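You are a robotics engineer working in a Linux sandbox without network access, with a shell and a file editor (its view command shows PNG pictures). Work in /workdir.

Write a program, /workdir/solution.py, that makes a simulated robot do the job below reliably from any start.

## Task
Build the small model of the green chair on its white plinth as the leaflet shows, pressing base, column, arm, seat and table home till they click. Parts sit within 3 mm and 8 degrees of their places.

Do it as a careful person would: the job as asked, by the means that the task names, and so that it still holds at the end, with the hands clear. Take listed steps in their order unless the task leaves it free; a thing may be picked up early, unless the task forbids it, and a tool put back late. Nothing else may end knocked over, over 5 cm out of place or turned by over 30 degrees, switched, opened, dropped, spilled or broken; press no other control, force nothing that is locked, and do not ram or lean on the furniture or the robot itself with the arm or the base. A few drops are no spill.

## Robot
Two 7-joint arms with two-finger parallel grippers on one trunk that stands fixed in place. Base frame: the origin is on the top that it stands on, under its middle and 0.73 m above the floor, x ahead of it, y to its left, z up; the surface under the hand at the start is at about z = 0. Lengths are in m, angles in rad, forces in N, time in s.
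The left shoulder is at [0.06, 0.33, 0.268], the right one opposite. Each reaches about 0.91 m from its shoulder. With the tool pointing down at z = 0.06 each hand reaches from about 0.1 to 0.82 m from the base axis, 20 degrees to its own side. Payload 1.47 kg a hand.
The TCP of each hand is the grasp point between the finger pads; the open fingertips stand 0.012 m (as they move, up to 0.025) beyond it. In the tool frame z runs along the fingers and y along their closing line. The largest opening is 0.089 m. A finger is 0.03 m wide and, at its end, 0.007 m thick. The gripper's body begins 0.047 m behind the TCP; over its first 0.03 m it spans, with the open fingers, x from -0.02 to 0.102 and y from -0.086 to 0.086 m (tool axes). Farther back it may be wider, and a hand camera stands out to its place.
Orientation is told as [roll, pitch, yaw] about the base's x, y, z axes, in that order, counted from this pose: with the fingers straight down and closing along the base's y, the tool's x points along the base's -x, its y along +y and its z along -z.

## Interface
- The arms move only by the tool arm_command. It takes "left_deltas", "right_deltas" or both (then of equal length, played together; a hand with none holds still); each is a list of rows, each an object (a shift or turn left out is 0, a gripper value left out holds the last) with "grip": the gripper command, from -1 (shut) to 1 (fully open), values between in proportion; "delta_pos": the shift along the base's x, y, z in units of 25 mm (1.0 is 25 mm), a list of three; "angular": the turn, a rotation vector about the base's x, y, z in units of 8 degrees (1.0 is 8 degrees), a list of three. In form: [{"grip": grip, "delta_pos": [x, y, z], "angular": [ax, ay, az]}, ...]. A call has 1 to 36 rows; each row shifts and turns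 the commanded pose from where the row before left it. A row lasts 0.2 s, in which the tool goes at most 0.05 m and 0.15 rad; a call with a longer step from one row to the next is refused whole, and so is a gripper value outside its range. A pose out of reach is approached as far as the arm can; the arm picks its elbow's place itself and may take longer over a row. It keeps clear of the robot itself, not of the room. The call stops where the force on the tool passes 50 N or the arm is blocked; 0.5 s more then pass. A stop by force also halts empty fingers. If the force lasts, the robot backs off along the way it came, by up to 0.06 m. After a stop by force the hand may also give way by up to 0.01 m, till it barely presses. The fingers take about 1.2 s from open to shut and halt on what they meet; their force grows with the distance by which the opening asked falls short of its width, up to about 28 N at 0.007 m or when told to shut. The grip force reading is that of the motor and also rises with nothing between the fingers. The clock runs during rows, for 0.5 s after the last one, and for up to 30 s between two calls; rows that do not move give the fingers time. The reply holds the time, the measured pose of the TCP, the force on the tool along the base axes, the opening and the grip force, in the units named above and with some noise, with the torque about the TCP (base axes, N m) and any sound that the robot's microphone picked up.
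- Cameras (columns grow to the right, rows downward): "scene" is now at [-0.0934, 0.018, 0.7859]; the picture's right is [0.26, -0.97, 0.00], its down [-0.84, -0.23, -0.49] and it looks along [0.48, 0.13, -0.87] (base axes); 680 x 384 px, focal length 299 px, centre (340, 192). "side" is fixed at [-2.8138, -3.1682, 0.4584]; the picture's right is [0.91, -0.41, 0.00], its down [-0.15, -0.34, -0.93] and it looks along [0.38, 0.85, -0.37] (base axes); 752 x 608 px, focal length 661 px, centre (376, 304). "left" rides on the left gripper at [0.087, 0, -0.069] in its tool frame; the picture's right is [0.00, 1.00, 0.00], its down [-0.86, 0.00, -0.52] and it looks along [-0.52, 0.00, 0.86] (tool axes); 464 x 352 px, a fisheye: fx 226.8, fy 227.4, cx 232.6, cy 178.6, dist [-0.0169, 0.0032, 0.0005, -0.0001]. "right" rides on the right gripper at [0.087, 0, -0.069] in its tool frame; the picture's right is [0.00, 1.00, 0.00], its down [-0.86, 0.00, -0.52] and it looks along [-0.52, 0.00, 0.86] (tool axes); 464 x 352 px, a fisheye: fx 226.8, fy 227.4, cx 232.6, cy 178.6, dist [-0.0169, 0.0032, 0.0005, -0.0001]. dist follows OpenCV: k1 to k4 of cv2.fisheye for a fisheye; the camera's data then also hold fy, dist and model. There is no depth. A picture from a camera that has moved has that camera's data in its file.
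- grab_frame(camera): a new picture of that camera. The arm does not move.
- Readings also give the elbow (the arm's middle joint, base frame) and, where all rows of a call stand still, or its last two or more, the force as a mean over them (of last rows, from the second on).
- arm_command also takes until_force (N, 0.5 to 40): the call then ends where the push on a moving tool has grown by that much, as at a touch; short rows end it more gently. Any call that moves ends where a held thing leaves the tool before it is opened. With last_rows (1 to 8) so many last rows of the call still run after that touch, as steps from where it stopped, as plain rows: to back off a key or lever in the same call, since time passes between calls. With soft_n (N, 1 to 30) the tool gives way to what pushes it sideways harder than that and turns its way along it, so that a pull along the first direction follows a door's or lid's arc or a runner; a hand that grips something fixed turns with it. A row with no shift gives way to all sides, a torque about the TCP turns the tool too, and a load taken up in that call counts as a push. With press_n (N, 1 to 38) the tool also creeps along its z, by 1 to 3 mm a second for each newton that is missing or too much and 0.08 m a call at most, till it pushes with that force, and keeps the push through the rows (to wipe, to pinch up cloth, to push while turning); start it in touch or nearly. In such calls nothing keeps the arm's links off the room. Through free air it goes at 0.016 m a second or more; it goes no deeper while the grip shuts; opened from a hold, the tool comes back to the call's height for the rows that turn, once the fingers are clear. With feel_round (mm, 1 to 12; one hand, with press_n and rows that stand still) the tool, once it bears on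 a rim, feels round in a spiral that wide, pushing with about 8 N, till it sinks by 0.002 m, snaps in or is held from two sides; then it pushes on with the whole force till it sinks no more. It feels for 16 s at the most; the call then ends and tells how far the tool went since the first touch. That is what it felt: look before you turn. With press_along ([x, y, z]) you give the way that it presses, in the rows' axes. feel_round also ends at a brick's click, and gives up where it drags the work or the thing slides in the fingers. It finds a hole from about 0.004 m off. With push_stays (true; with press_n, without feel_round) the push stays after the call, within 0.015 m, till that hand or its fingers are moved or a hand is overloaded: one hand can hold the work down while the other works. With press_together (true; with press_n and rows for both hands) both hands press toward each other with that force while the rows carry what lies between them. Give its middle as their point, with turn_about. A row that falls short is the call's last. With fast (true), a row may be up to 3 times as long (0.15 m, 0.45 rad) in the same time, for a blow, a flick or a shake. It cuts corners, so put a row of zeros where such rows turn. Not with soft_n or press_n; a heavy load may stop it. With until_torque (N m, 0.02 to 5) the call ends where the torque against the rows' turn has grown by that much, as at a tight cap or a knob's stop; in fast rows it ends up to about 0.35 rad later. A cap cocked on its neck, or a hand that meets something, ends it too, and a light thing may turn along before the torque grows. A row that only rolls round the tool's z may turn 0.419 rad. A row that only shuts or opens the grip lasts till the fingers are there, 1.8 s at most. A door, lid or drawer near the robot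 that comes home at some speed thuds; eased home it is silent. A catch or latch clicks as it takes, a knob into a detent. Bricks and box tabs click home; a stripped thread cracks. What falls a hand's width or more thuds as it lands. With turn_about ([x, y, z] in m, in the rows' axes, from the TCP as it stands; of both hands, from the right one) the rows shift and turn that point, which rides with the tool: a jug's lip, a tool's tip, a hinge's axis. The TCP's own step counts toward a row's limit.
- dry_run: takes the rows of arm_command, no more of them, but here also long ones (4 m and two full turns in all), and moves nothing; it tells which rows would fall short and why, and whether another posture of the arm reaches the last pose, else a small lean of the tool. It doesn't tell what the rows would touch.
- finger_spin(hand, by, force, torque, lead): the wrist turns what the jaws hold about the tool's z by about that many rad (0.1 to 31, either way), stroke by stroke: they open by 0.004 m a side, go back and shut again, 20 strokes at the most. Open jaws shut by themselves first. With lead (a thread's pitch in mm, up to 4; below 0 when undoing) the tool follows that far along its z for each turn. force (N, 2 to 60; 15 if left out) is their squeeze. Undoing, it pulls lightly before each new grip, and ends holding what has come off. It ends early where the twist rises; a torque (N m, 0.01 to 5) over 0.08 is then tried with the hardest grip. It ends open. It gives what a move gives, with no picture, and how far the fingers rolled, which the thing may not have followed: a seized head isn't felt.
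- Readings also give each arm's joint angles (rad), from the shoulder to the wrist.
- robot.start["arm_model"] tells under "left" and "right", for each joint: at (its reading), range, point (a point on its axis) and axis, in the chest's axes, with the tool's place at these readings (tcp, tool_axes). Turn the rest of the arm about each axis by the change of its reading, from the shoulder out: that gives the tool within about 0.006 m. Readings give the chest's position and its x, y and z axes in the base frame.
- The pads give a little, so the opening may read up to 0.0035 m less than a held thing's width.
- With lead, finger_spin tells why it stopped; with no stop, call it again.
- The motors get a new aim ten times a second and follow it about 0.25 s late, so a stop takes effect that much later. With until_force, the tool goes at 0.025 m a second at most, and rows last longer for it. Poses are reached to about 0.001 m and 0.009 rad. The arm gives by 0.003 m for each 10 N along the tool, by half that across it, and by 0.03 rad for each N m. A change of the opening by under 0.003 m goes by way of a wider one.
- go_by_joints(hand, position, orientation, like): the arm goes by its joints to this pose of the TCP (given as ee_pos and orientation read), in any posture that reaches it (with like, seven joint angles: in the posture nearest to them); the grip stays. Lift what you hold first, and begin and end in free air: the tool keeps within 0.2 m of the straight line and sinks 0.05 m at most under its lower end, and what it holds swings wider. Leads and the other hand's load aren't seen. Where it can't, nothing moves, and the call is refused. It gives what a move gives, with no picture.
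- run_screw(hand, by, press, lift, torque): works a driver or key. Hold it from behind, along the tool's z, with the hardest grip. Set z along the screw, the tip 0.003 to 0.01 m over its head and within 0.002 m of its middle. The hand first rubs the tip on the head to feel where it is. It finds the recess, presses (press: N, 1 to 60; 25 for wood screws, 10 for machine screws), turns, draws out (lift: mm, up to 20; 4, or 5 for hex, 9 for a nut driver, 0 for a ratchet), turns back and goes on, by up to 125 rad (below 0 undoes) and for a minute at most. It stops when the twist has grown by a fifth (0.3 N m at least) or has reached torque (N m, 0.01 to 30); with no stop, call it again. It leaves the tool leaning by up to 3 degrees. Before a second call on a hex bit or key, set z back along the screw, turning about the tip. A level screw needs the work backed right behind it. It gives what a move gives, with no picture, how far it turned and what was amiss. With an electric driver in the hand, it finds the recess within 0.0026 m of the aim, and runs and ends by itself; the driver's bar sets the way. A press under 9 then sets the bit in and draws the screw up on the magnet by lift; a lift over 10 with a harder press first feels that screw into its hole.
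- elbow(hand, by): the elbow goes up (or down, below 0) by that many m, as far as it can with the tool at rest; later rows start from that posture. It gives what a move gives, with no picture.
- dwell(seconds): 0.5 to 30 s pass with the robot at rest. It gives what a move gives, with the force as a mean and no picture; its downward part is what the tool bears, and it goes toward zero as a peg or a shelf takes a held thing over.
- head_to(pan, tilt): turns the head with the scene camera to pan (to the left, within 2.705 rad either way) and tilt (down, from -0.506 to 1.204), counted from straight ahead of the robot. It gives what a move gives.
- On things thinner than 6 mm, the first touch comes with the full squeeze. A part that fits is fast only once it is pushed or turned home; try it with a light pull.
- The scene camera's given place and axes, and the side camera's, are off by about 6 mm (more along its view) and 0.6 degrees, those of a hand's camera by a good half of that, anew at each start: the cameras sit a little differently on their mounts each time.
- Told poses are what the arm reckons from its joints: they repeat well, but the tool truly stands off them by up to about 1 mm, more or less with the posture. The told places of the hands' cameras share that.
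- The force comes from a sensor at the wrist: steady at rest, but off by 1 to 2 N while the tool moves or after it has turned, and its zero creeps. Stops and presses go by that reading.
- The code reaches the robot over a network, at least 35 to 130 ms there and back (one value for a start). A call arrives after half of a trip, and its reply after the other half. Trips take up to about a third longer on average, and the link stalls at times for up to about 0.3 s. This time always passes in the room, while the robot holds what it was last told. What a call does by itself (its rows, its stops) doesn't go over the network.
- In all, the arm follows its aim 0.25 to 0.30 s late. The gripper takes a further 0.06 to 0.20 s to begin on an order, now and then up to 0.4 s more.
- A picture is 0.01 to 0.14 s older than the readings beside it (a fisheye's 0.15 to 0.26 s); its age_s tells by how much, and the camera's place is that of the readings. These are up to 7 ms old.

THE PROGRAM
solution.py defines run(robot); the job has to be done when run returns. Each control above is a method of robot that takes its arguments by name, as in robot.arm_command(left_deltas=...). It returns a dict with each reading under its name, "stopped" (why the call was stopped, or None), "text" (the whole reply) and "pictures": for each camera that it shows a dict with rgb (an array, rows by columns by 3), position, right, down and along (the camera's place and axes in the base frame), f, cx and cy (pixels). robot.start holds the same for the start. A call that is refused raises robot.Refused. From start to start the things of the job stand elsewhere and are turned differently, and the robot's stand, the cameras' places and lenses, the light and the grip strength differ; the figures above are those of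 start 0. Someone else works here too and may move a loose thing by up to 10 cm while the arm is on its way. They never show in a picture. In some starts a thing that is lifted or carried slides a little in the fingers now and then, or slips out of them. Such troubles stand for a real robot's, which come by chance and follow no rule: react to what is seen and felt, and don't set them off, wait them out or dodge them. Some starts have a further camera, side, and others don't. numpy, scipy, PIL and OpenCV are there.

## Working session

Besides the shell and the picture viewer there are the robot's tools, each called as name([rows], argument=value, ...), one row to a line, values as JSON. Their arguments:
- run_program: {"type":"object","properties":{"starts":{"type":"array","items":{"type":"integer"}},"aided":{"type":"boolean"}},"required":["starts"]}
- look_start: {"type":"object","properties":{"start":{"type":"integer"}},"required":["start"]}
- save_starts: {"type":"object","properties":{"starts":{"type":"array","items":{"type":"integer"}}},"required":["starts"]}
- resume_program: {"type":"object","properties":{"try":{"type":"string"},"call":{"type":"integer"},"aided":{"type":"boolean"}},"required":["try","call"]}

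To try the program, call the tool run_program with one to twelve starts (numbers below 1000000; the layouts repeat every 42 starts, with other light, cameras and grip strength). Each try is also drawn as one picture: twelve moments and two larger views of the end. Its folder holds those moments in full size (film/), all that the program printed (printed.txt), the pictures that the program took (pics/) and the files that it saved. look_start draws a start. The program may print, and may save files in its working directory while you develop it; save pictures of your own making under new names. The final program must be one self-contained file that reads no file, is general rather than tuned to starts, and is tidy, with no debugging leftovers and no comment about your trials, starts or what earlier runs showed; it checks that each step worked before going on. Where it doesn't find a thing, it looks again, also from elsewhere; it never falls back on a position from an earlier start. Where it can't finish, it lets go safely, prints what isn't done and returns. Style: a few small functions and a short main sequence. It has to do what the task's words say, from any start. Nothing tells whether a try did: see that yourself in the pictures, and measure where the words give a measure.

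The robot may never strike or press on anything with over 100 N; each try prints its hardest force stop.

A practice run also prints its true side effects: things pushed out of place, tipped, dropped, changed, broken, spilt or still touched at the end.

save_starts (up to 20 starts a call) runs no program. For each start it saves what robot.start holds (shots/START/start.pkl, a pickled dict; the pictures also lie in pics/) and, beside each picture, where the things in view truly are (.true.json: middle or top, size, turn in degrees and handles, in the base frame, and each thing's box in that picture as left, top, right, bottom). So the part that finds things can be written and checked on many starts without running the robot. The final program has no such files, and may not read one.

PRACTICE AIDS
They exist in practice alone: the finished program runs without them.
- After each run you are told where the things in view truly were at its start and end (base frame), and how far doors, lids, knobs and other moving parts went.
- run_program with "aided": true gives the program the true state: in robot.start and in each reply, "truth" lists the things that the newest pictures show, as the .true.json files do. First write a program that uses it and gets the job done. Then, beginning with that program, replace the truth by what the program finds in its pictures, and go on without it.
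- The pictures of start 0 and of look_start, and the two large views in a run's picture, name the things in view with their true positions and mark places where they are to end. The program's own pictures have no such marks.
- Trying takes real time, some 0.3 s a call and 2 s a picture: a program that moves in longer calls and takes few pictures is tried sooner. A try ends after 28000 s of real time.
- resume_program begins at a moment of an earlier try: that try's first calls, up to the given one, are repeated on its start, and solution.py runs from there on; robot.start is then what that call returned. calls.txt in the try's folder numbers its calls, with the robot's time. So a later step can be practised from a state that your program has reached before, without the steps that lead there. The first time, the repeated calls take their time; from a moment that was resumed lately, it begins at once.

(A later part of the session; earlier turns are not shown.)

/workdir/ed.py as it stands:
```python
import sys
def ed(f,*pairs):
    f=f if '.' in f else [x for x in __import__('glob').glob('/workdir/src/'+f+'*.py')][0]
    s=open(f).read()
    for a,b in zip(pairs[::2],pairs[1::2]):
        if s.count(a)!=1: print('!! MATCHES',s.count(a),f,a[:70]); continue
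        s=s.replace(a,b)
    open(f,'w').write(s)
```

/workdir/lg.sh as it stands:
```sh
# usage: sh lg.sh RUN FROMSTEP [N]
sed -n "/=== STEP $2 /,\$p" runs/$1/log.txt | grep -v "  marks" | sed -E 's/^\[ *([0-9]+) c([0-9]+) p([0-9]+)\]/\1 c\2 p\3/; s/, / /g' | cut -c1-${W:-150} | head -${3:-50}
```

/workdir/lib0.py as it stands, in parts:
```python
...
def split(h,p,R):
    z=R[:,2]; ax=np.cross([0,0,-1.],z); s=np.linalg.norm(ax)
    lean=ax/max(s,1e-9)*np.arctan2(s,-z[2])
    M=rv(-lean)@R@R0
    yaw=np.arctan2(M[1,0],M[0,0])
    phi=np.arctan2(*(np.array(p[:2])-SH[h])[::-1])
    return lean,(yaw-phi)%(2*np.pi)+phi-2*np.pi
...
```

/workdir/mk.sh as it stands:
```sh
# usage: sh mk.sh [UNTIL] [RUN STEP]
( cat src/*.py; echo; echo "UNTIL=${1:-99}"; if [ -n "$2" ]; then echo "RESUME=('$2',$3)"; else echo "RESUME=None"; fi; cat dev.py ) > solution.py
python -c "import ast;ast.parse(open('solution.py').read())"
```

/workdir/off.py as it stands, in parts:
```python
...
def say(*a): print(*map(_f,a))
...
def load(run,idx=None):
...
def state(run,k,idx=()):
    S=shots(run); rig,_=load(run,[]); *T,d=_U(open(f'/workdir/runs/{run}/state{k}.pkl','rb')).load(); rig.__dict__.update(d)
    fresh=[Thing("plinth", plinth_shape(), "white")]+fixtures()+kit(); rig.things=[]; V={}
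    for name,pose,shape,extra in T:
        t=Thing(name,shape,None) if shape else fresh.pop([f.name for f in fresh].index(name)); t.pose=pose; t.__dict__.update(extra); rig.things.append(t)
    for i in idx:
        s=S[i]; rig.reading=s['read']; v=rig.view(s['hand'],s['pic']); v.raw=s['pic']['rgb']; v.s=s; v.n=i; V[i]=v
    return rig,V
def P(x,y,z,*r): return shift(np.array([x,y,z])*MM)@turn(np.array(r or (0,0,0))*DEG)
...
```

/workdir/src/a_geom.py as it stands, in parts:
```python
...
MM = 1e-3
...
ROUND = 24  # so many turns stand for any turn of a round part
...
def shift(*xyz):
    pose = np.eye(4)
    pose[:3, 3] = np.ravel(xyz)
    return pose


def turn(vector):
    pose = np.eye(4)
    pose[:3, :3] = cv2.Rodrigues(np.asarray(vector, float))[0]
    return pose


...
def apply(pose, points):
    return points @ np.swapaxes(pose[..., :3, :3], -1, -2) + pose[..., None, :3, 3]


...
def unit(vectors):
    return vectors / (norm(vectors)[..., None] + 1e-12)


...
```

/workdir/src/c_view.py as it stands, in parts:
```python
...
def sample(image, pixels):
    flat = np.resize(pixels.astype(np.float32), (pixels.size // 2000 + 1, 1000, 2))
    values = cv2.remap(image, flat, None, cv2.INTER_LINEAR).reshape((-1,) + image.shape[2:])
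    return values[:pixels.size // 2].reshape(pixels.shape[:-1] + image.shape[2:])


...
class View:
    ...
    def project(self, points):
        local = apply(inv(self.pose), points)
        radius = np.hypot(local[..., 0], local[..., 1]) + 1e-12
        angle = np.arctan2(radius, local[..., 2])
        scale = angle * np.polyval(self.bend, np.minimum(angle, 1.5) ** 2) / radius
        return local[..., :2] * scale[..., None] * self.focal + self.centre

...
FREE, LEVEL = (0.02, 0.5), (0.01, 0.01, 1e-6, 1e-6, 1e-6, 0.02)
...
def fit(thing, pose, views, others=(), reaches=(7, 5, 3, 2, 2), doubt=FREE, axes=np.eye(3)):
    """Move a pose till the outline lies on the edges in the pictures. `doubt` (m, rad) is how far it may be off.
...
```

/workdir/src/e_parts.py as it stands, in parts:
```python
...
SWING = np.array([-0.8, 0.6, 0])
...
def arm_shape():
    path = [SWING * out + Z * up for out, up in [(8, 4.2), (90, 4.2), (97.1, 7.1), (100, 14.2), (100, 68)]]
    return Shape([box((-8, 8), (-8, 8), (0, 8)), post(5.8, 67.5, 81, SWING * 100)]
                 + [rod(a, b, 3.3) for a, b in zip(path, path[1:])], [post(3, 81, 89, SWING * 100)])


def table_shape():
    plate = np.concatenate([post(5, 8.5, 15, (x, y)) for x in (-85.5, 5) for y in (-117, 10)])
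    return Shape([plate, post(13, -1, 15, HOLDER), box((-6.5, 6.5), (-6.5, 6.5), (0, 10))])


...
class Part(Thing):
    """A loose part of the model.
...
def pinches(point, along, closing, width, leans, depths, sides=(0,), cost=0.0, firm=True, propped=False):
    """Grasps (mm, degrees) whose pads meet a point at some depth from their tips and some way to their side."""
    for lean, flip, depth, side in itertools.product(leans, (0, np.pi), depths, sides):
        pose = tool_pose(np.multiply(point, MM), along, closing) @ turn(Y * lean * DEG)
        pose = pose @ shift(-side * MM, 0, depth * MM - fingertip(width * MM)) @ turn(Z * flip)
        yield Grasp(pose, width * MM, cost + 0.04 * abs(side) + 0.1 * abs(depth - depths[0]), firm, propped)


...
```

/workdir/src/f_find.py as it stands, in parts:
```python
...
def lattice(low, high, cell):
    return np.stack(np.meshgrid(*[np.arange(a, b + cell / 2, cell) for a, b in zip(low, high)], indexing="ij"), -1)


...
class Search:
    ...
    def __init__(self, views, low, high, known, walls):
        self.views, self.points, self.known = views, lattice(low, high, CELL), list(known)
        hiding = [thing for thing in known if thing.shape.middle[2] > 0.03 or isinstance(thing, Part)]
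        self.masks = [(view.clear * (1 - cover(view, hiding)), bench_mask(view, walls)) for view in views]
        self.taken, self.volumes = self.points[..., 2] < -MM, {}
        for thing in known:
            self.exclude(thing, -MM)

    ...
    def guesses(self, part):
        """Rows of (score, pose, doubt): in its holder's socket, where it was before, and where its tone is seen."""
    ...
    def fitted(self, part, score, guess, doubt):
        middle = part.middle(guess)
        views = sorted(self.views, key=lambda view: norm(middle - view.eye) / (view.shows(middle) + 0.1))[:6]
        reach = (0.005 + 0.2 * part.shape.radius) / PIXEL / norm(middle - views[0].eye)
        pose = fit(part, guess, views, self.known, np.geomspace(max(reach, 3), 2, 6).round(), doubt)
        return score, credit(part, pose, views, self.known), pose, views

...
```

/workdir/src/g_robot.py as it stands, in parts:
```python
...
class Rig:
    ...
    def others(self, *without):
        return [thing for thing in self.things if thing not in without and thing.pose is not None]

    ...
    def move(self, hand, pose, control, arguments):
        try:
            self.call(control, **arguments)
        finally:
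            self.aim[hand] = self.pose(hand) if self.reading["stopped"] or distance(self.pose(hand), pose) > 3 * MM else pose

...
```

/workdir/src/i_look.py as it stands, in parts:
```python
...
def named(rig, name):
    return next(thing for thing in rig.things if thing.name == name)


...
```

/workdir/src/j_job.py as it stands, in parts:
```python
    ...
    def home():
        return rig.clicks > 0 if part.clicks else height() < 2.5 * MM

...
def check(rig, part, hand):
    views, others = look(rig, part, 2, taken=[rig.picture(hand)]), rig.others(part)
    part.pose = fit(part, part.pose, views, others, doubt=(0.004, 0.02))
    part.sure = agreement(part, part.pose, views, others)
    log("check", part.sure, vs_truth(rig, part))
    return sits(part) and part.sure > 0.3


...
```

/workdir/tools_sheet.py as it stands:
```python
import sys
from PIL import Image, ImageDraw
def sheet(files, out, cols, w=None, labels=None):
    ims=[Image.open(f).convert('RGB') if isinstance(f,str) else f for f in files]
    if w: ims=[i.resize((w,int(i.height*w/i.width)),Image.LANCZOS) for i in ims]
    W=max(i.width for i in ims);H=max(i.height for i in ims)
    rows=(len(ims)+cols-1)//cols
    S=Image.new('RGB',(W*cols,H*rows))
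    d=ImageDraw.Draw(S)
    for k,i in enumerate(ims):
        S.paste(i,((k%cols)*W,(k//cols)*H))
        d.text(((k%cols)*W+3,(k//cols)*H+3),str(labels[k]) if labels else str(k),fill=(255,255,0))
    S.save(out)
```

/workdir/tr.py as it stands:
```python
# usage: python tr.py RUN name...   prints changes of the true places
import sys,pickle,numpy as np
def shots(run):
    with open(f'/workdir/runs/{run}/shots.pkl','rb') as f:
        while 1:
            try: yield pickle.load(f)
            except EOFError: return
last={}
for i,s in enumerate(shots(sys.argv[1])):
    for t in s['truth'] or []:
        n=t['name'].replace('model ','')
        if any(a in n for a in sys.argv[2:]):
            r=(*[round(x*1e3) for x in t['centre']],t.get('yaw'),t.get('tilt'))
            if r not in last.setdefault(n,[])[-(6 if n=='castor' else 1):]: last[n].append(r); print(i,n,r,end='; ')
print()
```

View /workdir/runs/037_start0/film.png

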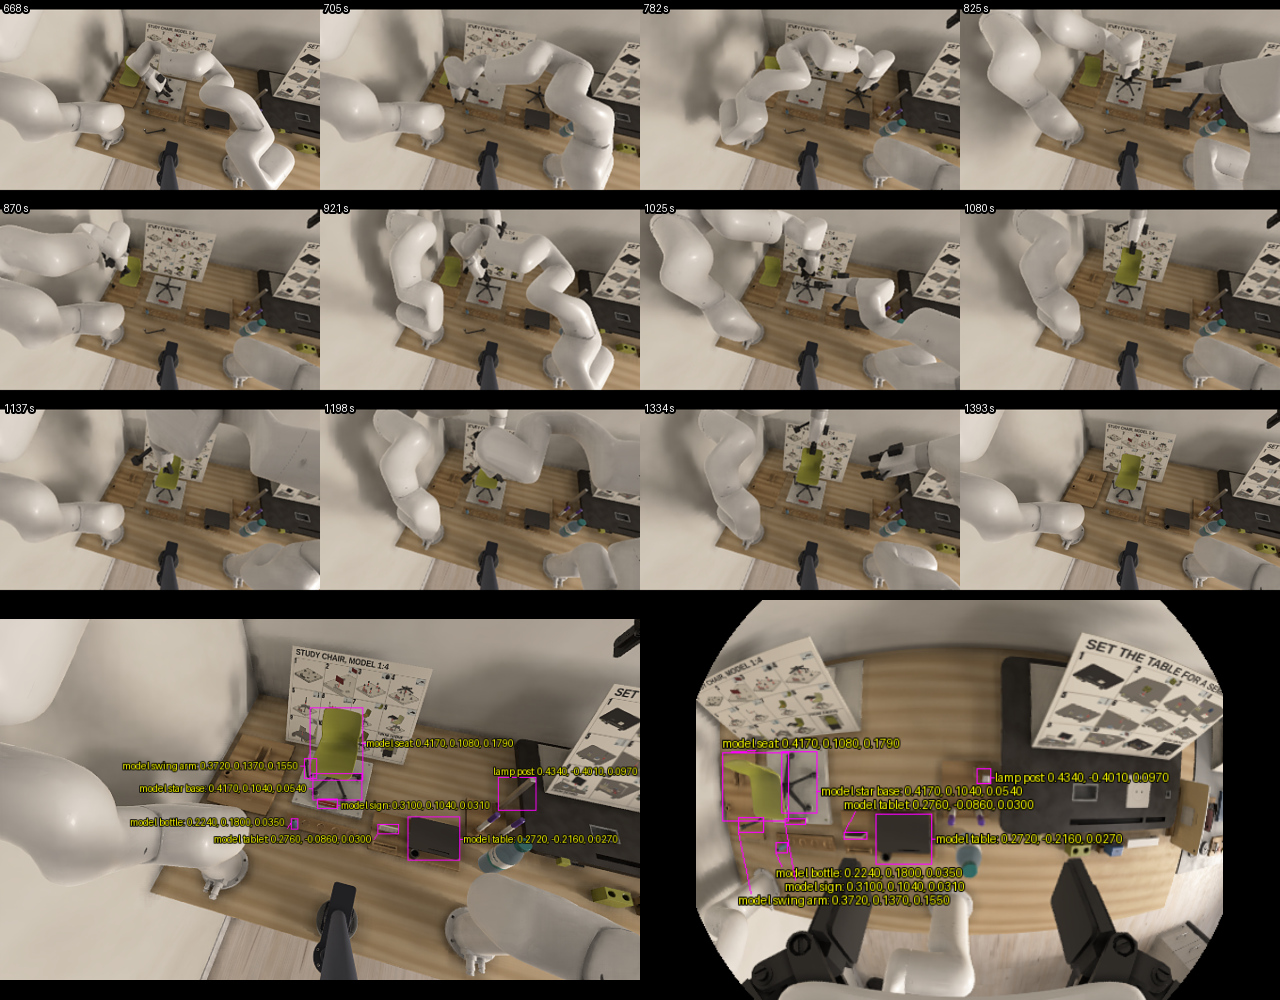

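```bash
cd /workdir && python tr.py 036_start0 star column; sed -n '/^14[5-9] /p;/^15[0-1] /p' runs/036_start0/moves.txt | cut -c1-260; sed -n '528,534p' runs/036_start0/calls.txt;  sed -n '528,534p' runs/037_start0/calls.txt; sed -n '/^11[3-5] /p;/^12[4-9] /p' runs/037_start0/moves.txt | cut -c1-200; grep -il "snap" runs/0*/printed.txt | tr '\n' ' '; grep -i -h "snap\|heard" runs/01[3-6]*/printed.txt | cut -c1-250 | head
```

```text
0 star base (462, -219, 22, -96.0, 0); 0 column (340, 443, 51, -91.0, 0); 13 star base (418, 104, 100, -90.0, 1); 15 star base (418, 105, 100, -90.0, 1); 16 star base (417, 103, 96, -88.0, 2); 19 star base (417, 104, 54, -90.0, 0); 26 column (409, 105, 133, 90.0, 0); 28 column (409, 104, 89, 90.0, 0); 
146 arm_command right <[408.1, 113.2, 167.1] [109.1, 109.2, -31.2]> [0.2, 0.1, 0.3] w6.8 {'until_force': 5} 
147 arm_command right <[408.9, 113.8, 137.6] [109.3, 109.3, -31.1]> [0.0, -1.3, -1.0] w6.8 {'until_force': 3} stopped in row 33 (right hand): the force on the tool changed by as much as was asked; the commanded pose now lies on the row's line, as far along as 
148 arm_command right <[408.2, 113.4, 138.6] [109.3, 109.3, -31.1]> [0.0, -0.3, -0.1] w16.9 {} 
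149 arm_command right <[408.0, 139.9, 180.3] [109.2, 109.4, -31.1]> [0.1, -0.3, -0.2] w16.9 {'until_force': 10} 
150 dwell right <[408.0, 139.9, 180.9] [109.3, 109.3, -31.1]> [0.2, -0.1, 0.2] w16.9 {} 
528 921.3 s arm_command
529 922.5 s arm_command
530 925.0 s arm_command
531 926.1 s dwell
532 926.2 s grab_frame
533 928.0 s go_by_joints
534 931.7 s go_by_joints
528 921.1 s arm_command
529 922.3 s arm_command
530 924.9 s arm_command
531 926.0 s dwell
532 926.0 s grab_frame
533 927.9 s go_by_joints
534 931.5 s go_by_joints
113 arm_command left <[490.8, 108.2, 233.9] [-118.5, -116.5, 21.3]> [-0.3, 0.3, 0.3] w5.0 {} 
114 arm_command left <[490.8, 108.4, 278.7] [-118.5, -116.4, 21.7]> [0.4, 0.2, -1.3] w5.0 {'until_force': 12} 
115 go_by_joints left <[483.6, 105.5, 282.7] [-117.9, -117.3, 18.5]> [-0.1, 0.2, -1.0] w5.0 {} 
124 arm_command left <[485.3, 105.5, 250.3] [-117.6, -118.0, 18.5]> [-0.1, -0.4, -0.8] w5.0 {'until_force': 5} 
125 arm_command left <[485.7, 105.4, 235.8] [-117.6, -117.9, 18.6]> [0.0, 0.1, -0.4] w5.0 {'until_force': 3} 
126 arm_command left <[486.1, 105.2, 235.4] [-117.5, -118.0, 18.4]> [1.4, 0.0, 2.1] w5.0 {'press_n': 3} 
127 arm_command left <[486.9, 105.2, 234.1] [-117.5, -117.9, 18.5]> [1.5, 0.7, 3.3] w5.0 {'press_n': 5} 
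128 arm_command left <[487.2, 105.1, 233.7] [-117.6, -118.0, 18.5]> [2.7, 0.9, 6.7] w5.0 {'press_n': 8} 
129 arm_command left <[485.3, 105.3, 278.3] [-117.5, -117.9, 18.9]> [0.3, 0.1, -1.2] w5.0 {} 
runs/012_start0/printed.txt runs/015_start0/printed.txt runs/016_start0/printed.txt runs/017_start0/printed.txt runs/018_start0/printed.txt runs/019_start0/printed.txt runs/023_start0/printed.txt  [417.9 108.9 137.6] F [-0.8, 0.3, 3.3] T [0.09, 0.06, -0.03] w 0.0072 {'heard': 'snap'} 
 [419.  104.3 137.5] F [-0.2, 0.0, 0.4] T [-0.01, -0.01, 0.02] w 0.0072 {'heard': 'snap'} stopped in row 1 (left hand): the force on the tool changed 
```

```bash
cd /workdir && python - <<'E'
from ed import ed
ed('f','''        found = []
        for _ in range(3):
            if all(row[1] < 0.65 for row in found):
                found += [self.fitted(part, *guess) for guess in self.guesses(part)]
''','''        found = []
        for _ in range(2):
            if all(row[1] < 0.65 for row in found):
                found += [self.fitted(part, *guess) for guess in self.guesses(part)]
                for score, _, pose, _ in sorted(found, key=lambda row: row[0] + row[1])[-1:]:
                    found += [self.fitted(part, score, pose @ twin, FREE) for twin in part.twins]
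''')
ed('a','''def pointing_down(''','''def half_turns(point, axes):
    """About some axes through a point (mm)."""
    return [shift(np.multiply(point, MM)) @ turn(unit(axis) * np.pi) @ shift(np.multiply(point, -MM)) for axis in axes]


def pointing_down(''')
ed('e','''how far it slides into its place.
    """''','''how far it slides into its place.
    `twins` are turns after which it could be mistaken for itself.
    """''','''depth=9, clicks=False):
        super().__init__(name, shape, tone)
''','''depth=9, clicks=False, twins=()):
        super().__init__(name, shape, tone)
        self.twins = twins
''','''depth=27, clicks=True)''','''depth=27, clicks=True, twins=half_turns(23 * Z, [X]))''',
'''    return Part("swing arm", arm_shape(), "dark", grasps, depth=18, clicks=True)''',
'''    twins = half_turns(SWING * 47 + Z * 42, [Z, SWING]) + half_turns(SWING * 100 + Z * 4.2, [Z - SWING])
    return Part("swing arm", arm_shape(), "dark", grasps, depth=18, clicks=True, twins=twins + [a @ twins[2] for a in twins[:2]])''',
'''table_shape(), "dark", grasps, clicks=True)''','''table_shape(), "dark", grasps, clicks=True, twins=half_turns((-40, -53.5, 12), [X, Y, Z]))''',
'''    return Part("bottle", shape, "blue", pinches((0, 0, 22), -Z, Y, 18.4, range(0, 130, 10), (6, 3), (-8, 0, 8)), (-Z, X), ROUND, depth=14)''',
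'''    grasps = pinches((0, 0, 22), -Z, Y, 18.4, range(0, 130, 10), (6, 3), (-8, 0, 8))
    return Part("bottle", shape, "blue", grasps, (-Z, X), ROUND, depth=14, twins=half_turns(17 * Z, [X]))''')
ed('j','''    for force in (3, 5, 8) if part.clicks else (2,):
        if not home():
''','''    for force in (3, 5, 8) if part.clicks else (2,):
        if force == 3 or not home():
''','''    part.built = final and check(rig, part, move.hand)''','''    part.built = final and (check(rig, part, move.hand) or part.clicks)''')
E
sh mk.sh 99 036_start0 7; (OMP_NUM_THREADS=1 python tfind.py 024_start24 024_start5 024_start9 025_start23 025_start39 025_start48 025_start75 025_start15 > tmp/tfind.txt 2>&1 &) 
```

```text
(no output)
```

resume_program(try="036_start0", call=491, aided=true)

```text
start 0: the program ran to its end; ended at 1490 s after 337 calls; force stops 0; side effects: none; picture: runs/038_start0/film.png
truly, at the start (base frame, m): model castor middle [0.177, 0.325, 0.011], turned -102.0 degrees; model castor middle [0.279, 0.225, 0.011], turned 33.0 degrees; model castor middle [0.163, -0.056, 0.011], turned -21.0 degrees; model castor middle [0.239, 0.105, 0.024], turned 111.0 degrees; model castor middle [0.157, 0.253, 0.011], turned -165.0 degrees; model tablet middle [0.276, -0.086, 0.03], turned -90.0 degrees; model bottle middle [0.224, 0.179, 0.035], turned -9.0 degrees; model sign middle [0.228, -0.086, 0.027], turned -90.0 degrees; model star base middle [0.439, -0.164, 0.022], turned -93.0 degrees; model column middle [0.34, 0.443, 0.051], turned -91.0 degrees; model swing arm middle [0.128, 0.104, 0.043], turned -117.0 degrees; model seat middle [0.445, 0.361, 0.077], turned -91.0 degrees; model table middle [0.272, -0.216, 0.027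], turned -90.0 degrees; leaflet middle [0.635, 0.104, 0.133], turned -90.0 degrees; model parts board middle [0.377, 0.372, 0.014], turned -91.0 degrees; castor strip middle [0.239, 0.104, 0.007], turned -90.0 degrees
truly, at the end (base frame, m): model tablet middle [0.249, 0.097, 0.219], turned -89.0 degrees; model bottle middle [0.227, 0.159, 0.217], turned -53.0 degrees; model sign middle [0.31, 0.104, 0.031], turned 90.0 degrees; model star base middle [0.417, 0.104, 0.054], turned -90.0 degrees; model swing arm middle [0.37, 0.133, 0.155], turned -90.0 degrees; model seat middle [0.414, 0.104, 0.18], turned -90.0 degrees; model table middle [0.277, 0.111, 0.2], turned -89.0 degrees; lamp post middle [0.434, -0.401, 0.097], turned -90.0 degrees
```

```bash
cd /workdir && W=200 sh lg.sh 038_start0 7 100; cat tmp/tfind.txt; python tr.py 038_start0 star column arm seat table bottle
```

```text
108 c0 p0 === STEP 7 column cpu 2.062
122 c16 p3 column 0.482 0.7029 <[340.1 443.2 12.0] [-0.0 -0.0 -0.0]> 0.332 0.757 <[341.1 442.4 11.0] [-1.3 -1.6 -2.7]>
123 c16 p3 move column True 0.5622 right take 0.2858 30° leave 0.2764 30° 0 <[9.2 0.0 89.0] [-173.9 -0.0 46.6]> <[409.2 103.6 49.3] [0.0 -0.0 90.0]>
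128 c22 p4 pregrasp 0.4943 [0.1 0.2 0.5] t0/0
131 c25 p4 width 0.0072 0.0072
133 c28 p4 refused right [1.162 1.054 0.035 0.752 0.218 0.86 2.644] [1.101 0.924 0.003 0.886 -0.017 1.319 1.047]
134 c30 p4 refused right [1.14 1.031 0.056 0.77 0.14 0.958 2.339] [1.101 0.924 0.003 0.886 -0.017 1.319 1.047]
140 c35 p5 in hand 0.8606 0.8964 <[-1.1 0.1 -0.6] [0.3 2.7 -0.1]>
140 c35 p5    vs truth [0.1 -0.3 -0.6] t2/0 parent [0.29 0.066 -0.064]
143 c37 p5 lowered [0.557 -0.028 23.776] [-0.3 -0.9 0.0]
148 c38 p5 heard snap
148 c38 p5 pressed 3 {'feel_round': 4} [0.057 0.272 -0.524] [1.3 2.0 0.2] stopped in row 8 (right hand): it sank and bears again or is held from two sides; the commanded pose is now the measured one
158 c51 p8 check 0.6445 [0.4 -0.3 -1.5] t0/0
158 c51 p8 sits? column [-0.032 0.037 -1.293] 0.3866
158 c51 p8 === STEP 8 swing arm cpu 7.157
170 c64 p11 swing arm 0.4918 0.9694 <[151.5 59.9 0.4] [-0.5 -2.4 -26.9]> 0.4917 0.9691 <[151.5 59.9 0.4] [-0.6 -2.4 -26.9]>
170 c64 p11 move swing arm True 1.38 left take 1.029 8° leave 0.03041 10° 0 <[-27.3 20.5 26.8] [-167.2 55.7 14.6]> <[409.5 103.7 110.0] [0.0 -0.0 -0.0]>
177 c72 p12 pregrasp 0.7912 [0.2 0.1 0.2] t2/2
180 c75 p12 width 0.0068 0.0068
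192 c85 p15 in hand 0.8347 0.8549 <[-0.1 -0.2 -0.2] [0.2 0.1 -0.1]>
192 c85 p15    vs truth [0.8 0.2 0.0] t0/0 parent [0.365 -0.231 -0.117]
196 c87 p15 heard snap
196 c87 p15 lowered [0.317 0.159 0.769] [-0.8 1.2 -1.0]
197 c88 p15 pressed 3 {} [0.317 0.259 0.669] [-2.2 1.7 2.6] None
209 c100 p18 check 0.8832 [-0.0 -0.1 0.7] t0/0
209 c100 p18 sits? swing arm [-0.552 0.239 1.415] 0.217
209 c100 p18 === STEP 9 seat cpu 13.33
228 c113 p21 seat 0.7226 0.8591 <[439.1 361.9 17.4] [-0.3 -0.0 -0.5]> 0.7226 0.8568 <[439.1 361.9 17.4] [-0.3 -0.0 -0.5]>
229 c113 p21 move seat True 0.3245 left take 0.2283 18° leave 0.09623 18° 0 <[76.8 0.0 116.1] [-117.7 -117.7 18.3]> <[409.0 103.9 120.1] [0.0 -0.0 -0.0]>
236 c119 p22 pregrasp 0.7278 [-0.6 1.2 0.4] t0/0
239 c122 p22 width 0.005 0.005
256 c135 p25 in hand 0.7143 0.765 <[-0.7 -0.4 -1.5] [0.5 0.2 0.2]>
256 c135 p25    vs truth [-0.2 0.7 -0.5] t0/0 parent [0.332 0.541 -0.551]
260 c137 p25 lowered [0.525 -0.36 3.192] [0.5 0.2 0.7]
264 c138 p25 heard snap
264 c138 p25 pressed 3 {'feel_round': 4} [0.825 0.04 -2.208] [0.1 0.3 0.8] stopped in row 8 (left hand): it sank and bears again or is held from two sides; the commanded pose is now the measured one
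279 c151 p28 check 0.8196 [-1.0 0.6 -0.7] t0/0
279 c151 p28 sits? seat [-0.379 0.237 -0.811] 0.4685
279 c151 p28 === STEP 10 table cpu 23.87
294 c165 p31 table 0.7018 0.7221 <[325.8 -161.4 19.7] [-0.1 -0.0 -0.1]> 0.7018 0.6997 <[245.2 -268.4 20.0] [-0.2 0.0 -179.9]>
294 c165 p31 move table True 2.033 left take 0.6285 45° leave 0.7444 45° 0 <[-99.9 -4.9 29.9] [-0.0 -135.0 -0.0]> <[328.7 164.0 191.5] [0.0 -0.0 -0.0]>
301 c173 p32 pregrasp 0.8147 [0.2 1.2 -0.2] t0/0
304 c177 p32 width 0.0259 0.0263
316 c187 p35 in hand 0.83 0.9477 <[0.2 -1.2 -0.5] [-0.0 -0.1 -0.8]>
316 c187 p35    vs truth [0.6 0.6 -0.5] t0/0 parent [0.447 0.061 -0.03]
320 c189 p35 lowered [-0.012 -0.395 3.462] [0.8 -0.2 0.0]
323 c190 p35 heard snap
323 c190 p35 pressed 3 {'feel_round': 4} [-0.112 -0.295 -2.738] [0.4 0.6 2.5] stopped in row 8 (left hand): it sank and bears again or is held from two sides; the commanded pose is now the measured on
332 c200 p38 check 0.8724 [0.4 0.1 -1.1] t0/0
332 c200 p38 sits? table [1.564 1.222 0.687] 0.7938
332 c200 p38 === STEP 11 tablet cpu 28.55
347 c213 p41 tablet 0.8218 0.7168 <[275.8 -85.5 12.0] [-0.0 -0.0 0.4]> 0.6718 0.7515 <[275.9 -85.6 12.5] [-0.0 -0.2 0.3]>
347 c213 p41 sits? tablet [26.514 -183.274 -190.226] 0.3513
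347 c213 p41 move tablet True 0.4639 left take 0.04234 0° leave 0.4216 0° 0 <[0.0 0.0 44.5] [127.3 -127.3 0.0]> <[249.2 97.8 202.2] [0.0 -0.0 -0.0]>
353 c218 p42 pregrasp 0.874 [-0.3 0.5 -0.5] t0/0
356 c221 p42 width 0.004 0.004
367 c232 p45 in hand 0.2222 0.341 <[-0.5 0.7 0.3] [0.1 0.3 0.1]>
367 c232 p45    vs truth [-0.3 1.0 0.3] t0/0 parent [-0.44 0.534 0.13]
370 c234 p45 lowered [0.233 -1.009 4.187] [0.7 0.6 1.6]
377 c235 p45 pressed 2 {'feel_round': 4} [-1.667 0.591 -1.313] [0.1 0.2 0.4] stopped in row 8 (left hand): it sank and bears again or is held from two sides; the commanded pose is now the measured one
384 c246 p48 check 0.382 [-0.0 -0.0 -1.1] t0/0
384 c246 p48 sits? tablet [-1.388 -0.903 -0.795] 0.8867
384 c246 p48 === STEP 12 bottle cpu 32.06
390 c250 p48 no route right [-0.131 -0.499 0.01 1.744 0.051 1.546 -0.11] [1.175 0.795 0.022 1.022 0.102 1.652 -0.934]
403 c261 p51 bottle 0.557 0.8612 <[224.0 180.4 11.7] [1.1 -1.0 -4.0]> 0.5429 0.8695 <[224.0 180.4 11.6] [0.1 -1.6 84.5]>
403 c261 p51 sits? bottle [-2.348 21.472 -180.909] 1.493
411 c261 p51 move bottle True 2.918 left take 1.367 39° leave 1.252 40° 0.0022 <[13.8 0.0 38.5] [-169.1 -0.0 61.6]> <[226.5 159.1 193.1] [0.0 -0.0 -0.0]>
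418 c268 p52 pregrasp 0.6101 [-0.3 0.2 -0.3] t1/0
421 c271 p52 width 0.018 0.0184
424 c272 p52 no route left [-0.288 -0.454 0.431 2.908 0.827 1.208 0.511] [-0.01 -0.302 0.41 2.209 0.352 1.875 0.332]
429 c276 p52 FAILED there is no way to carry the bottle
438 c283 p53 bottle 0.7208 0.8056 <[227.8 188.0 49.8] [159.9 74.7 -8.0]> 0.7208 0.6342 <[225.5 183.9 18.7] [-1.0 3.6 56.6]>
438 c283 p53 sits? bottle [1.306 28.868 -143.292] 173.9
474 c283 p53 move bottle False 7.846 left take 3.338 74° leave 0.3392 11° 0.002 <[16.8 0.0 10.9] [-115.7 -0.0 137.9]> <[484.1 -206.2 8.9] [-91.9 -54.0 -95.2]>
474 c283 p53 no route right [1.068 0.726 0.063 1.11 0.19 1.59 -0.571] [-0.138 -0.498 0.017 1.741 0.05 1.551 -0.113]
475 c283 p53 no route right [1.068 0.726 0.063 1.11 0.19 1.59 -0.571] [-0.138 -0.498 0.017 1.741 0.05 1.551 -0.113]
485 c284 p53 FAILED there is no way to the bottle
490 c288 p53 no route right [-0.136 -0.501 0.014 1.744 0.054 1.552 -0.113] [1.254 1.101 0.029 0.647 -0.03 1.91 -0.009]
492 c288 p53 no route right [-0.136 -0.501 0.014 1.744 0.054 1.552 -0.113] [1.207 0.74 0.045 1.061 0.0 1.578 0.131]
495 c288 p53 no route right [-0.136 -0.501 0.014 1.744 0.054 1.552 -0.113] [1.068 0.845 0.064 0.917 0.189 1.682 -0.524]
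502 c291 p54 no route left [-0.36 -0.443 0.243 2.822 0.616 1.278 -0.339] [1.121 0.318 0.133 2.041 -0.289 1.604 -0.218]
508 c297 p56 bottle 0.632 0.7765 <[223.4 180.5 11.3] [-0.8 0.0 -136.6]> 0.6117 0.7817 <[223.5 180.7 11.4] [0.5 -0.6 62.5]>
508 c297 p56 sits? bottle [-2.601 21.789 -181.036] 0.7442
515 c297 p56 move bottle True 2.793 left take 1.165 41° leave 1.252 40° 0.0022 <[13.8 0.0 38.5] [-169.1 -0.0 61.6]> <[226.5 159.1 193.1] [0.0 -0.0 -0.0]>
525 c304 p57 pregrasp 0.6049 [0.1 0.0 -0.4] t0/0
528 c307 p57 width 0.018 0.0184
541 c320 p60 in hand 0.7716 0.8424 <[0.1 -0.5 0.1] [-0.3 -0.5 0.2]>
541 c320 p60    vs truth [0.3 0.1 0.1] t0/1 parent [-0.24 -0.382 0.723]
544 c322 p60 lowered [0.518 -0.337 1.824] [0.6 -0.4 1.9]
554 c333 p63 check 0.87 [-0.1 -0.6 -0.6] t0/0
554 c333 p63 sits? bottle [0.458 -0.622 0.819] 0.239
557 c337 p63 END cpu 110
024_start24 35 
024_start5 29 
024_start9 33 column 0.54
025_start23 36 
025_start39 34 column 0.55 | castor 0.92 BAD [3, -1, 3] t0/129
025_start48 34 bottle 0.59 BAD [-1, 0, -5] t3/0
025_start75 34 
025_start15 33 column 0.54 | castor 0.76 BAD [195, 68, -6] t90/0
0 tablet (276, -86, 30, -90.0, 0); 0 bottle (224, 180, 35, -10.0, 0); 0 star base (417, 104, 54, -90.0, 0); 0 column (340, 443, 51, -91.0, 0); 0 swing arm (128, 104, 43, -117.0, 2); 0 seat (445, 361, 77, -91.0, 0); 0 table (272, -216, 27, -90.0, 0); 4 column (409, 105, 134, 89.0, 0); 5 column (409, 104, 89, 90.0, 0); 7 table rest (274, -168, 14, -90.0, 0); 12 swing arm (370, 133, 198, -90.0, 0); 15 swing arm (370, 133, 155, -90.0, 0); 22 seat (413, 104, 224, -90.0, 0); 24 seat (414, 104, 224, -90.0, 0); 25 seat (415, 104, 180, -90.0, 0); 28 small bottle (254, -376, 83, -90.0, 0); 32 table (275, 110, 246, -91.0, 0); 33 table (276, 110, 246, -91.0, 0); 34 table (275, 110, 246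, -91.0, 0); 35 seat (414, 104, 180, -90.0, 0); 35 table (277, 111, 200, -89.0, 0); 42 tablet (249, 98, 265, -90.0, 0); 45 tablet (248, 97, 220, -89.0, 0); 52 bottle (224, 181, 35, -9.0, 0); 57 bottle (226, 159, 263, -53.0, 1); 60 tablet (249, 97, 219, -89.0, 0); 60 bottle (227, 159, 217, -53.0, 0); 
```

View /workdir/runs/038_start0/film.png

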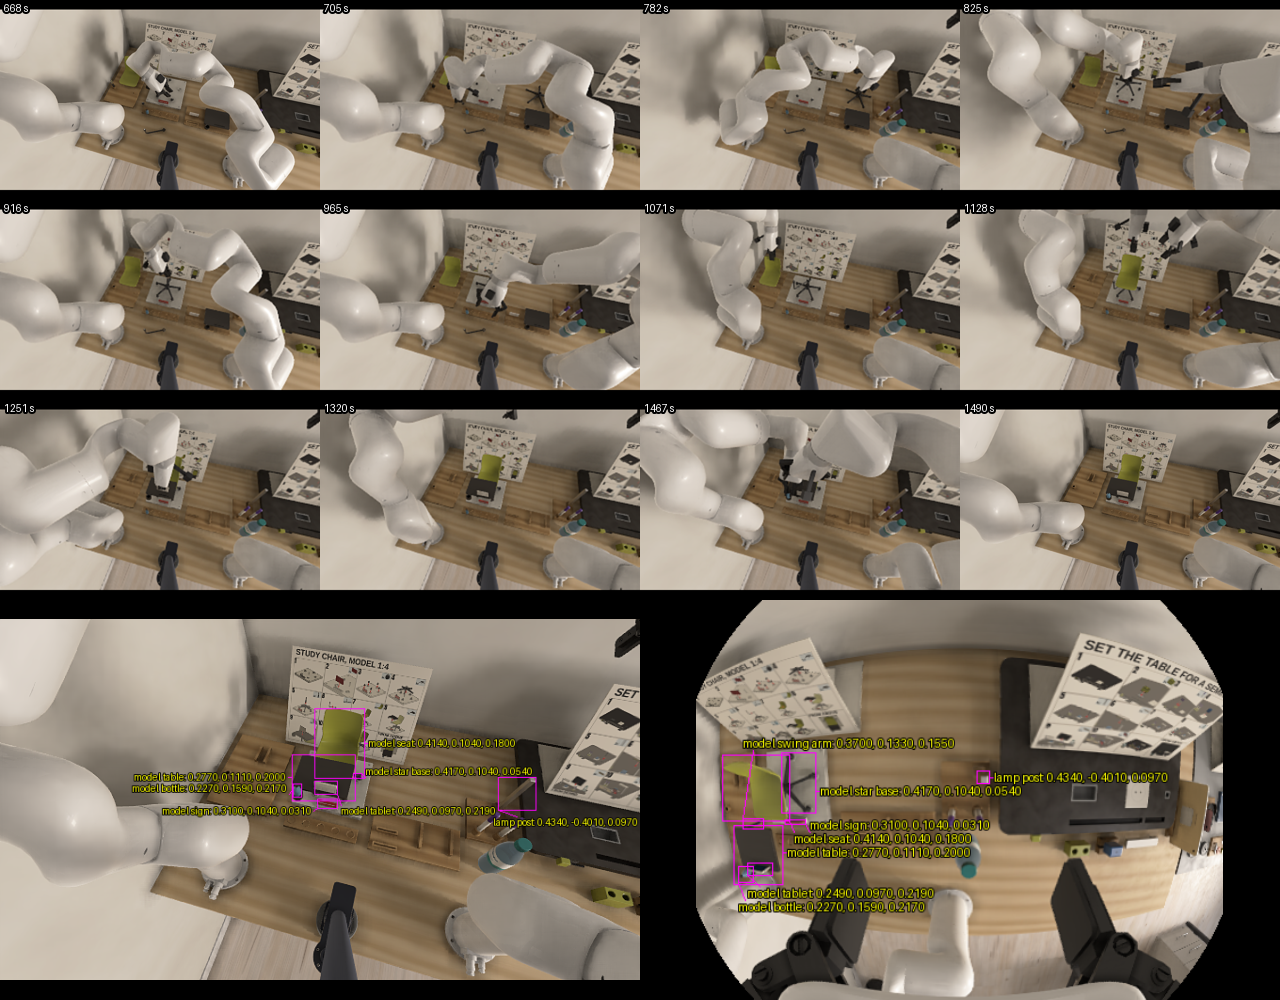

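```bash
cd /workdir && cat > sv.py <<'E'
# usage: python sv.py RUN idx... [z=ZOOM@x,y,z(mm)]  -> tmp/a.png
from off import *
run=sys.argv[1]; idx=[int(a) for a in sys.argv[2:] if '=' not in a]; z=[a[2:] for a in sys.argv[2:] if a.startswith('z=')]
rig,V=load(run,idx); ims=[]
for v in V:
    im=v.raw
    if z:
        k,p=z[0].split('@'); k=float(k); uv=v.project(np.array([eval(p)])*MM)[0]
        im=cv2.warpAffine(v.raw,np.array([[k,0,170-k*uv[0]],[0,k,170-k*uv[1]]]),(340,340),flags=cv2.INTER_CUBIC)
    ims.append(Image.fromarray((255*(im/np.percentile(im,99.5)).clip(0,1)**.8).astype(np.uint8)[::-1,::-1]))
sheet(ims,'tmp/a.png',min(len(ims),4 if z else 3))
E
python sv.py 038_start0 42 43 44 45 46 47 61 62 z=2@245,115,210
```

```text
(no output)
```

View /workdir/tmp/a.png

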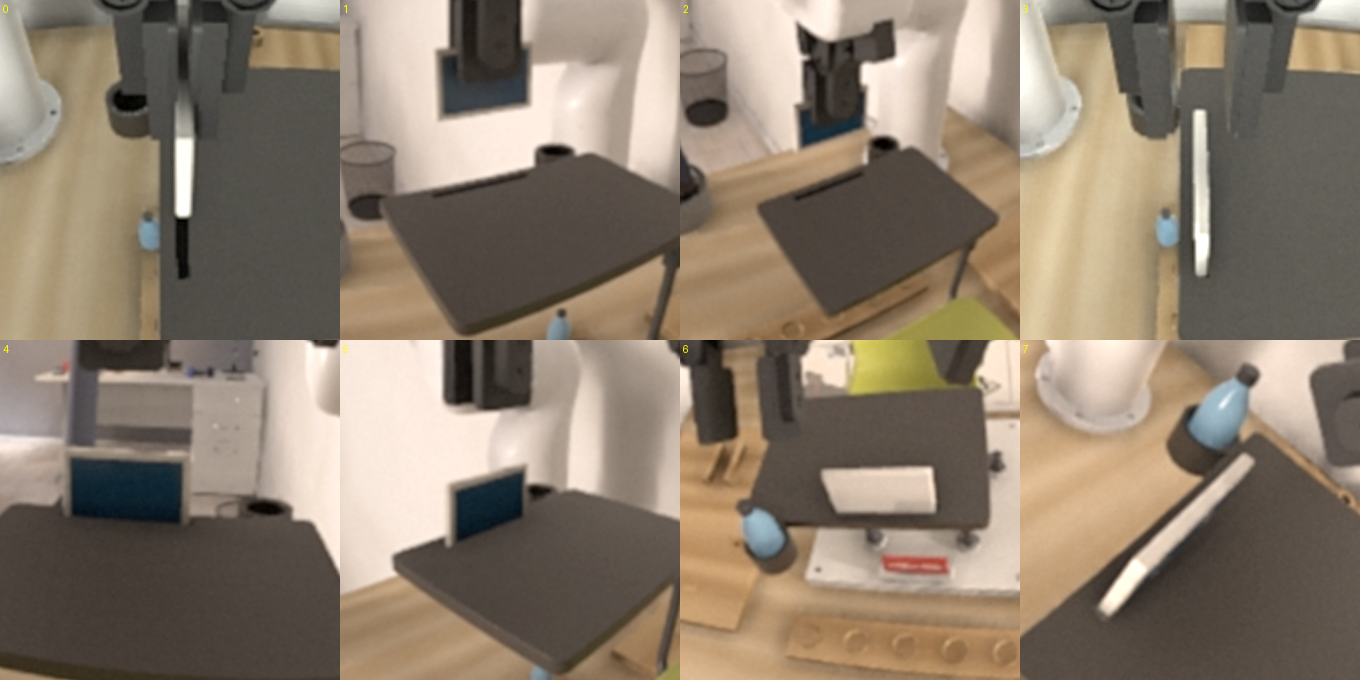

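```bash
cd /workdir && cat > tmp/t1.py <<'E'
import sys; sys.path.insert(0,'/workdir')
from off import *
rig,V=state('038_start0',11,[28,29,30,31,35,36,37,42,43,44]); tb=named(rig,'table'); ims=[]
for pose,idx in ((P(325.8,-161.4,19.7),[28,29,30,31]),(tb.pose,[35,36,37,42,43,44])):
    vs=[V[i] for i in idx]; pose=fit(tb,pose,vs,rig.others(tb),(3,2,2)); say(pose)
    g=lattice((-122,-105,0),(-72,15,0),.1)[::-1,::-1,0]; pts=apply(pose,(g+[0,0,15])*MM)
    w=[sample(v.clear,v.project(pts))[...,None]+1e-3 for v in vs]
    im=sum(sample(v.rgb,v.project(pts))*x for v,x in zip(vs,w))/sum(w); im=((im/.8).clip(0,1)**.6*255).astype(np.uint8).copy()
    for x in range(-120,-72,5):
        for y in range(-105,15,5): cv2.circle(im,(int((15-y)*10),int((-72-x)*10)),1+(x%10==0 and y%10==0),(255,0,0),-1)
    for y in range(-100,15,20): cv2.putText(im,str(y),(int((15-y)*10),14),0,.4,(255,255,0))
    for x in range(-120,-72,10): cv2.putText(im,str(x),(0,int((-72-x)*10)),0,.4,(255,255,0))
    ims.append(Image.fromarray(im))
sheet(ims,'tmp/a.png',1)
E
python tmp/t1.py
```

```text
<[325.7, -161.1, 19.7] [-0.1, -0.0, -0.0]>
<[330.0, 165.6, 192.4] [-0.0, -0.4, 0.7]>
```

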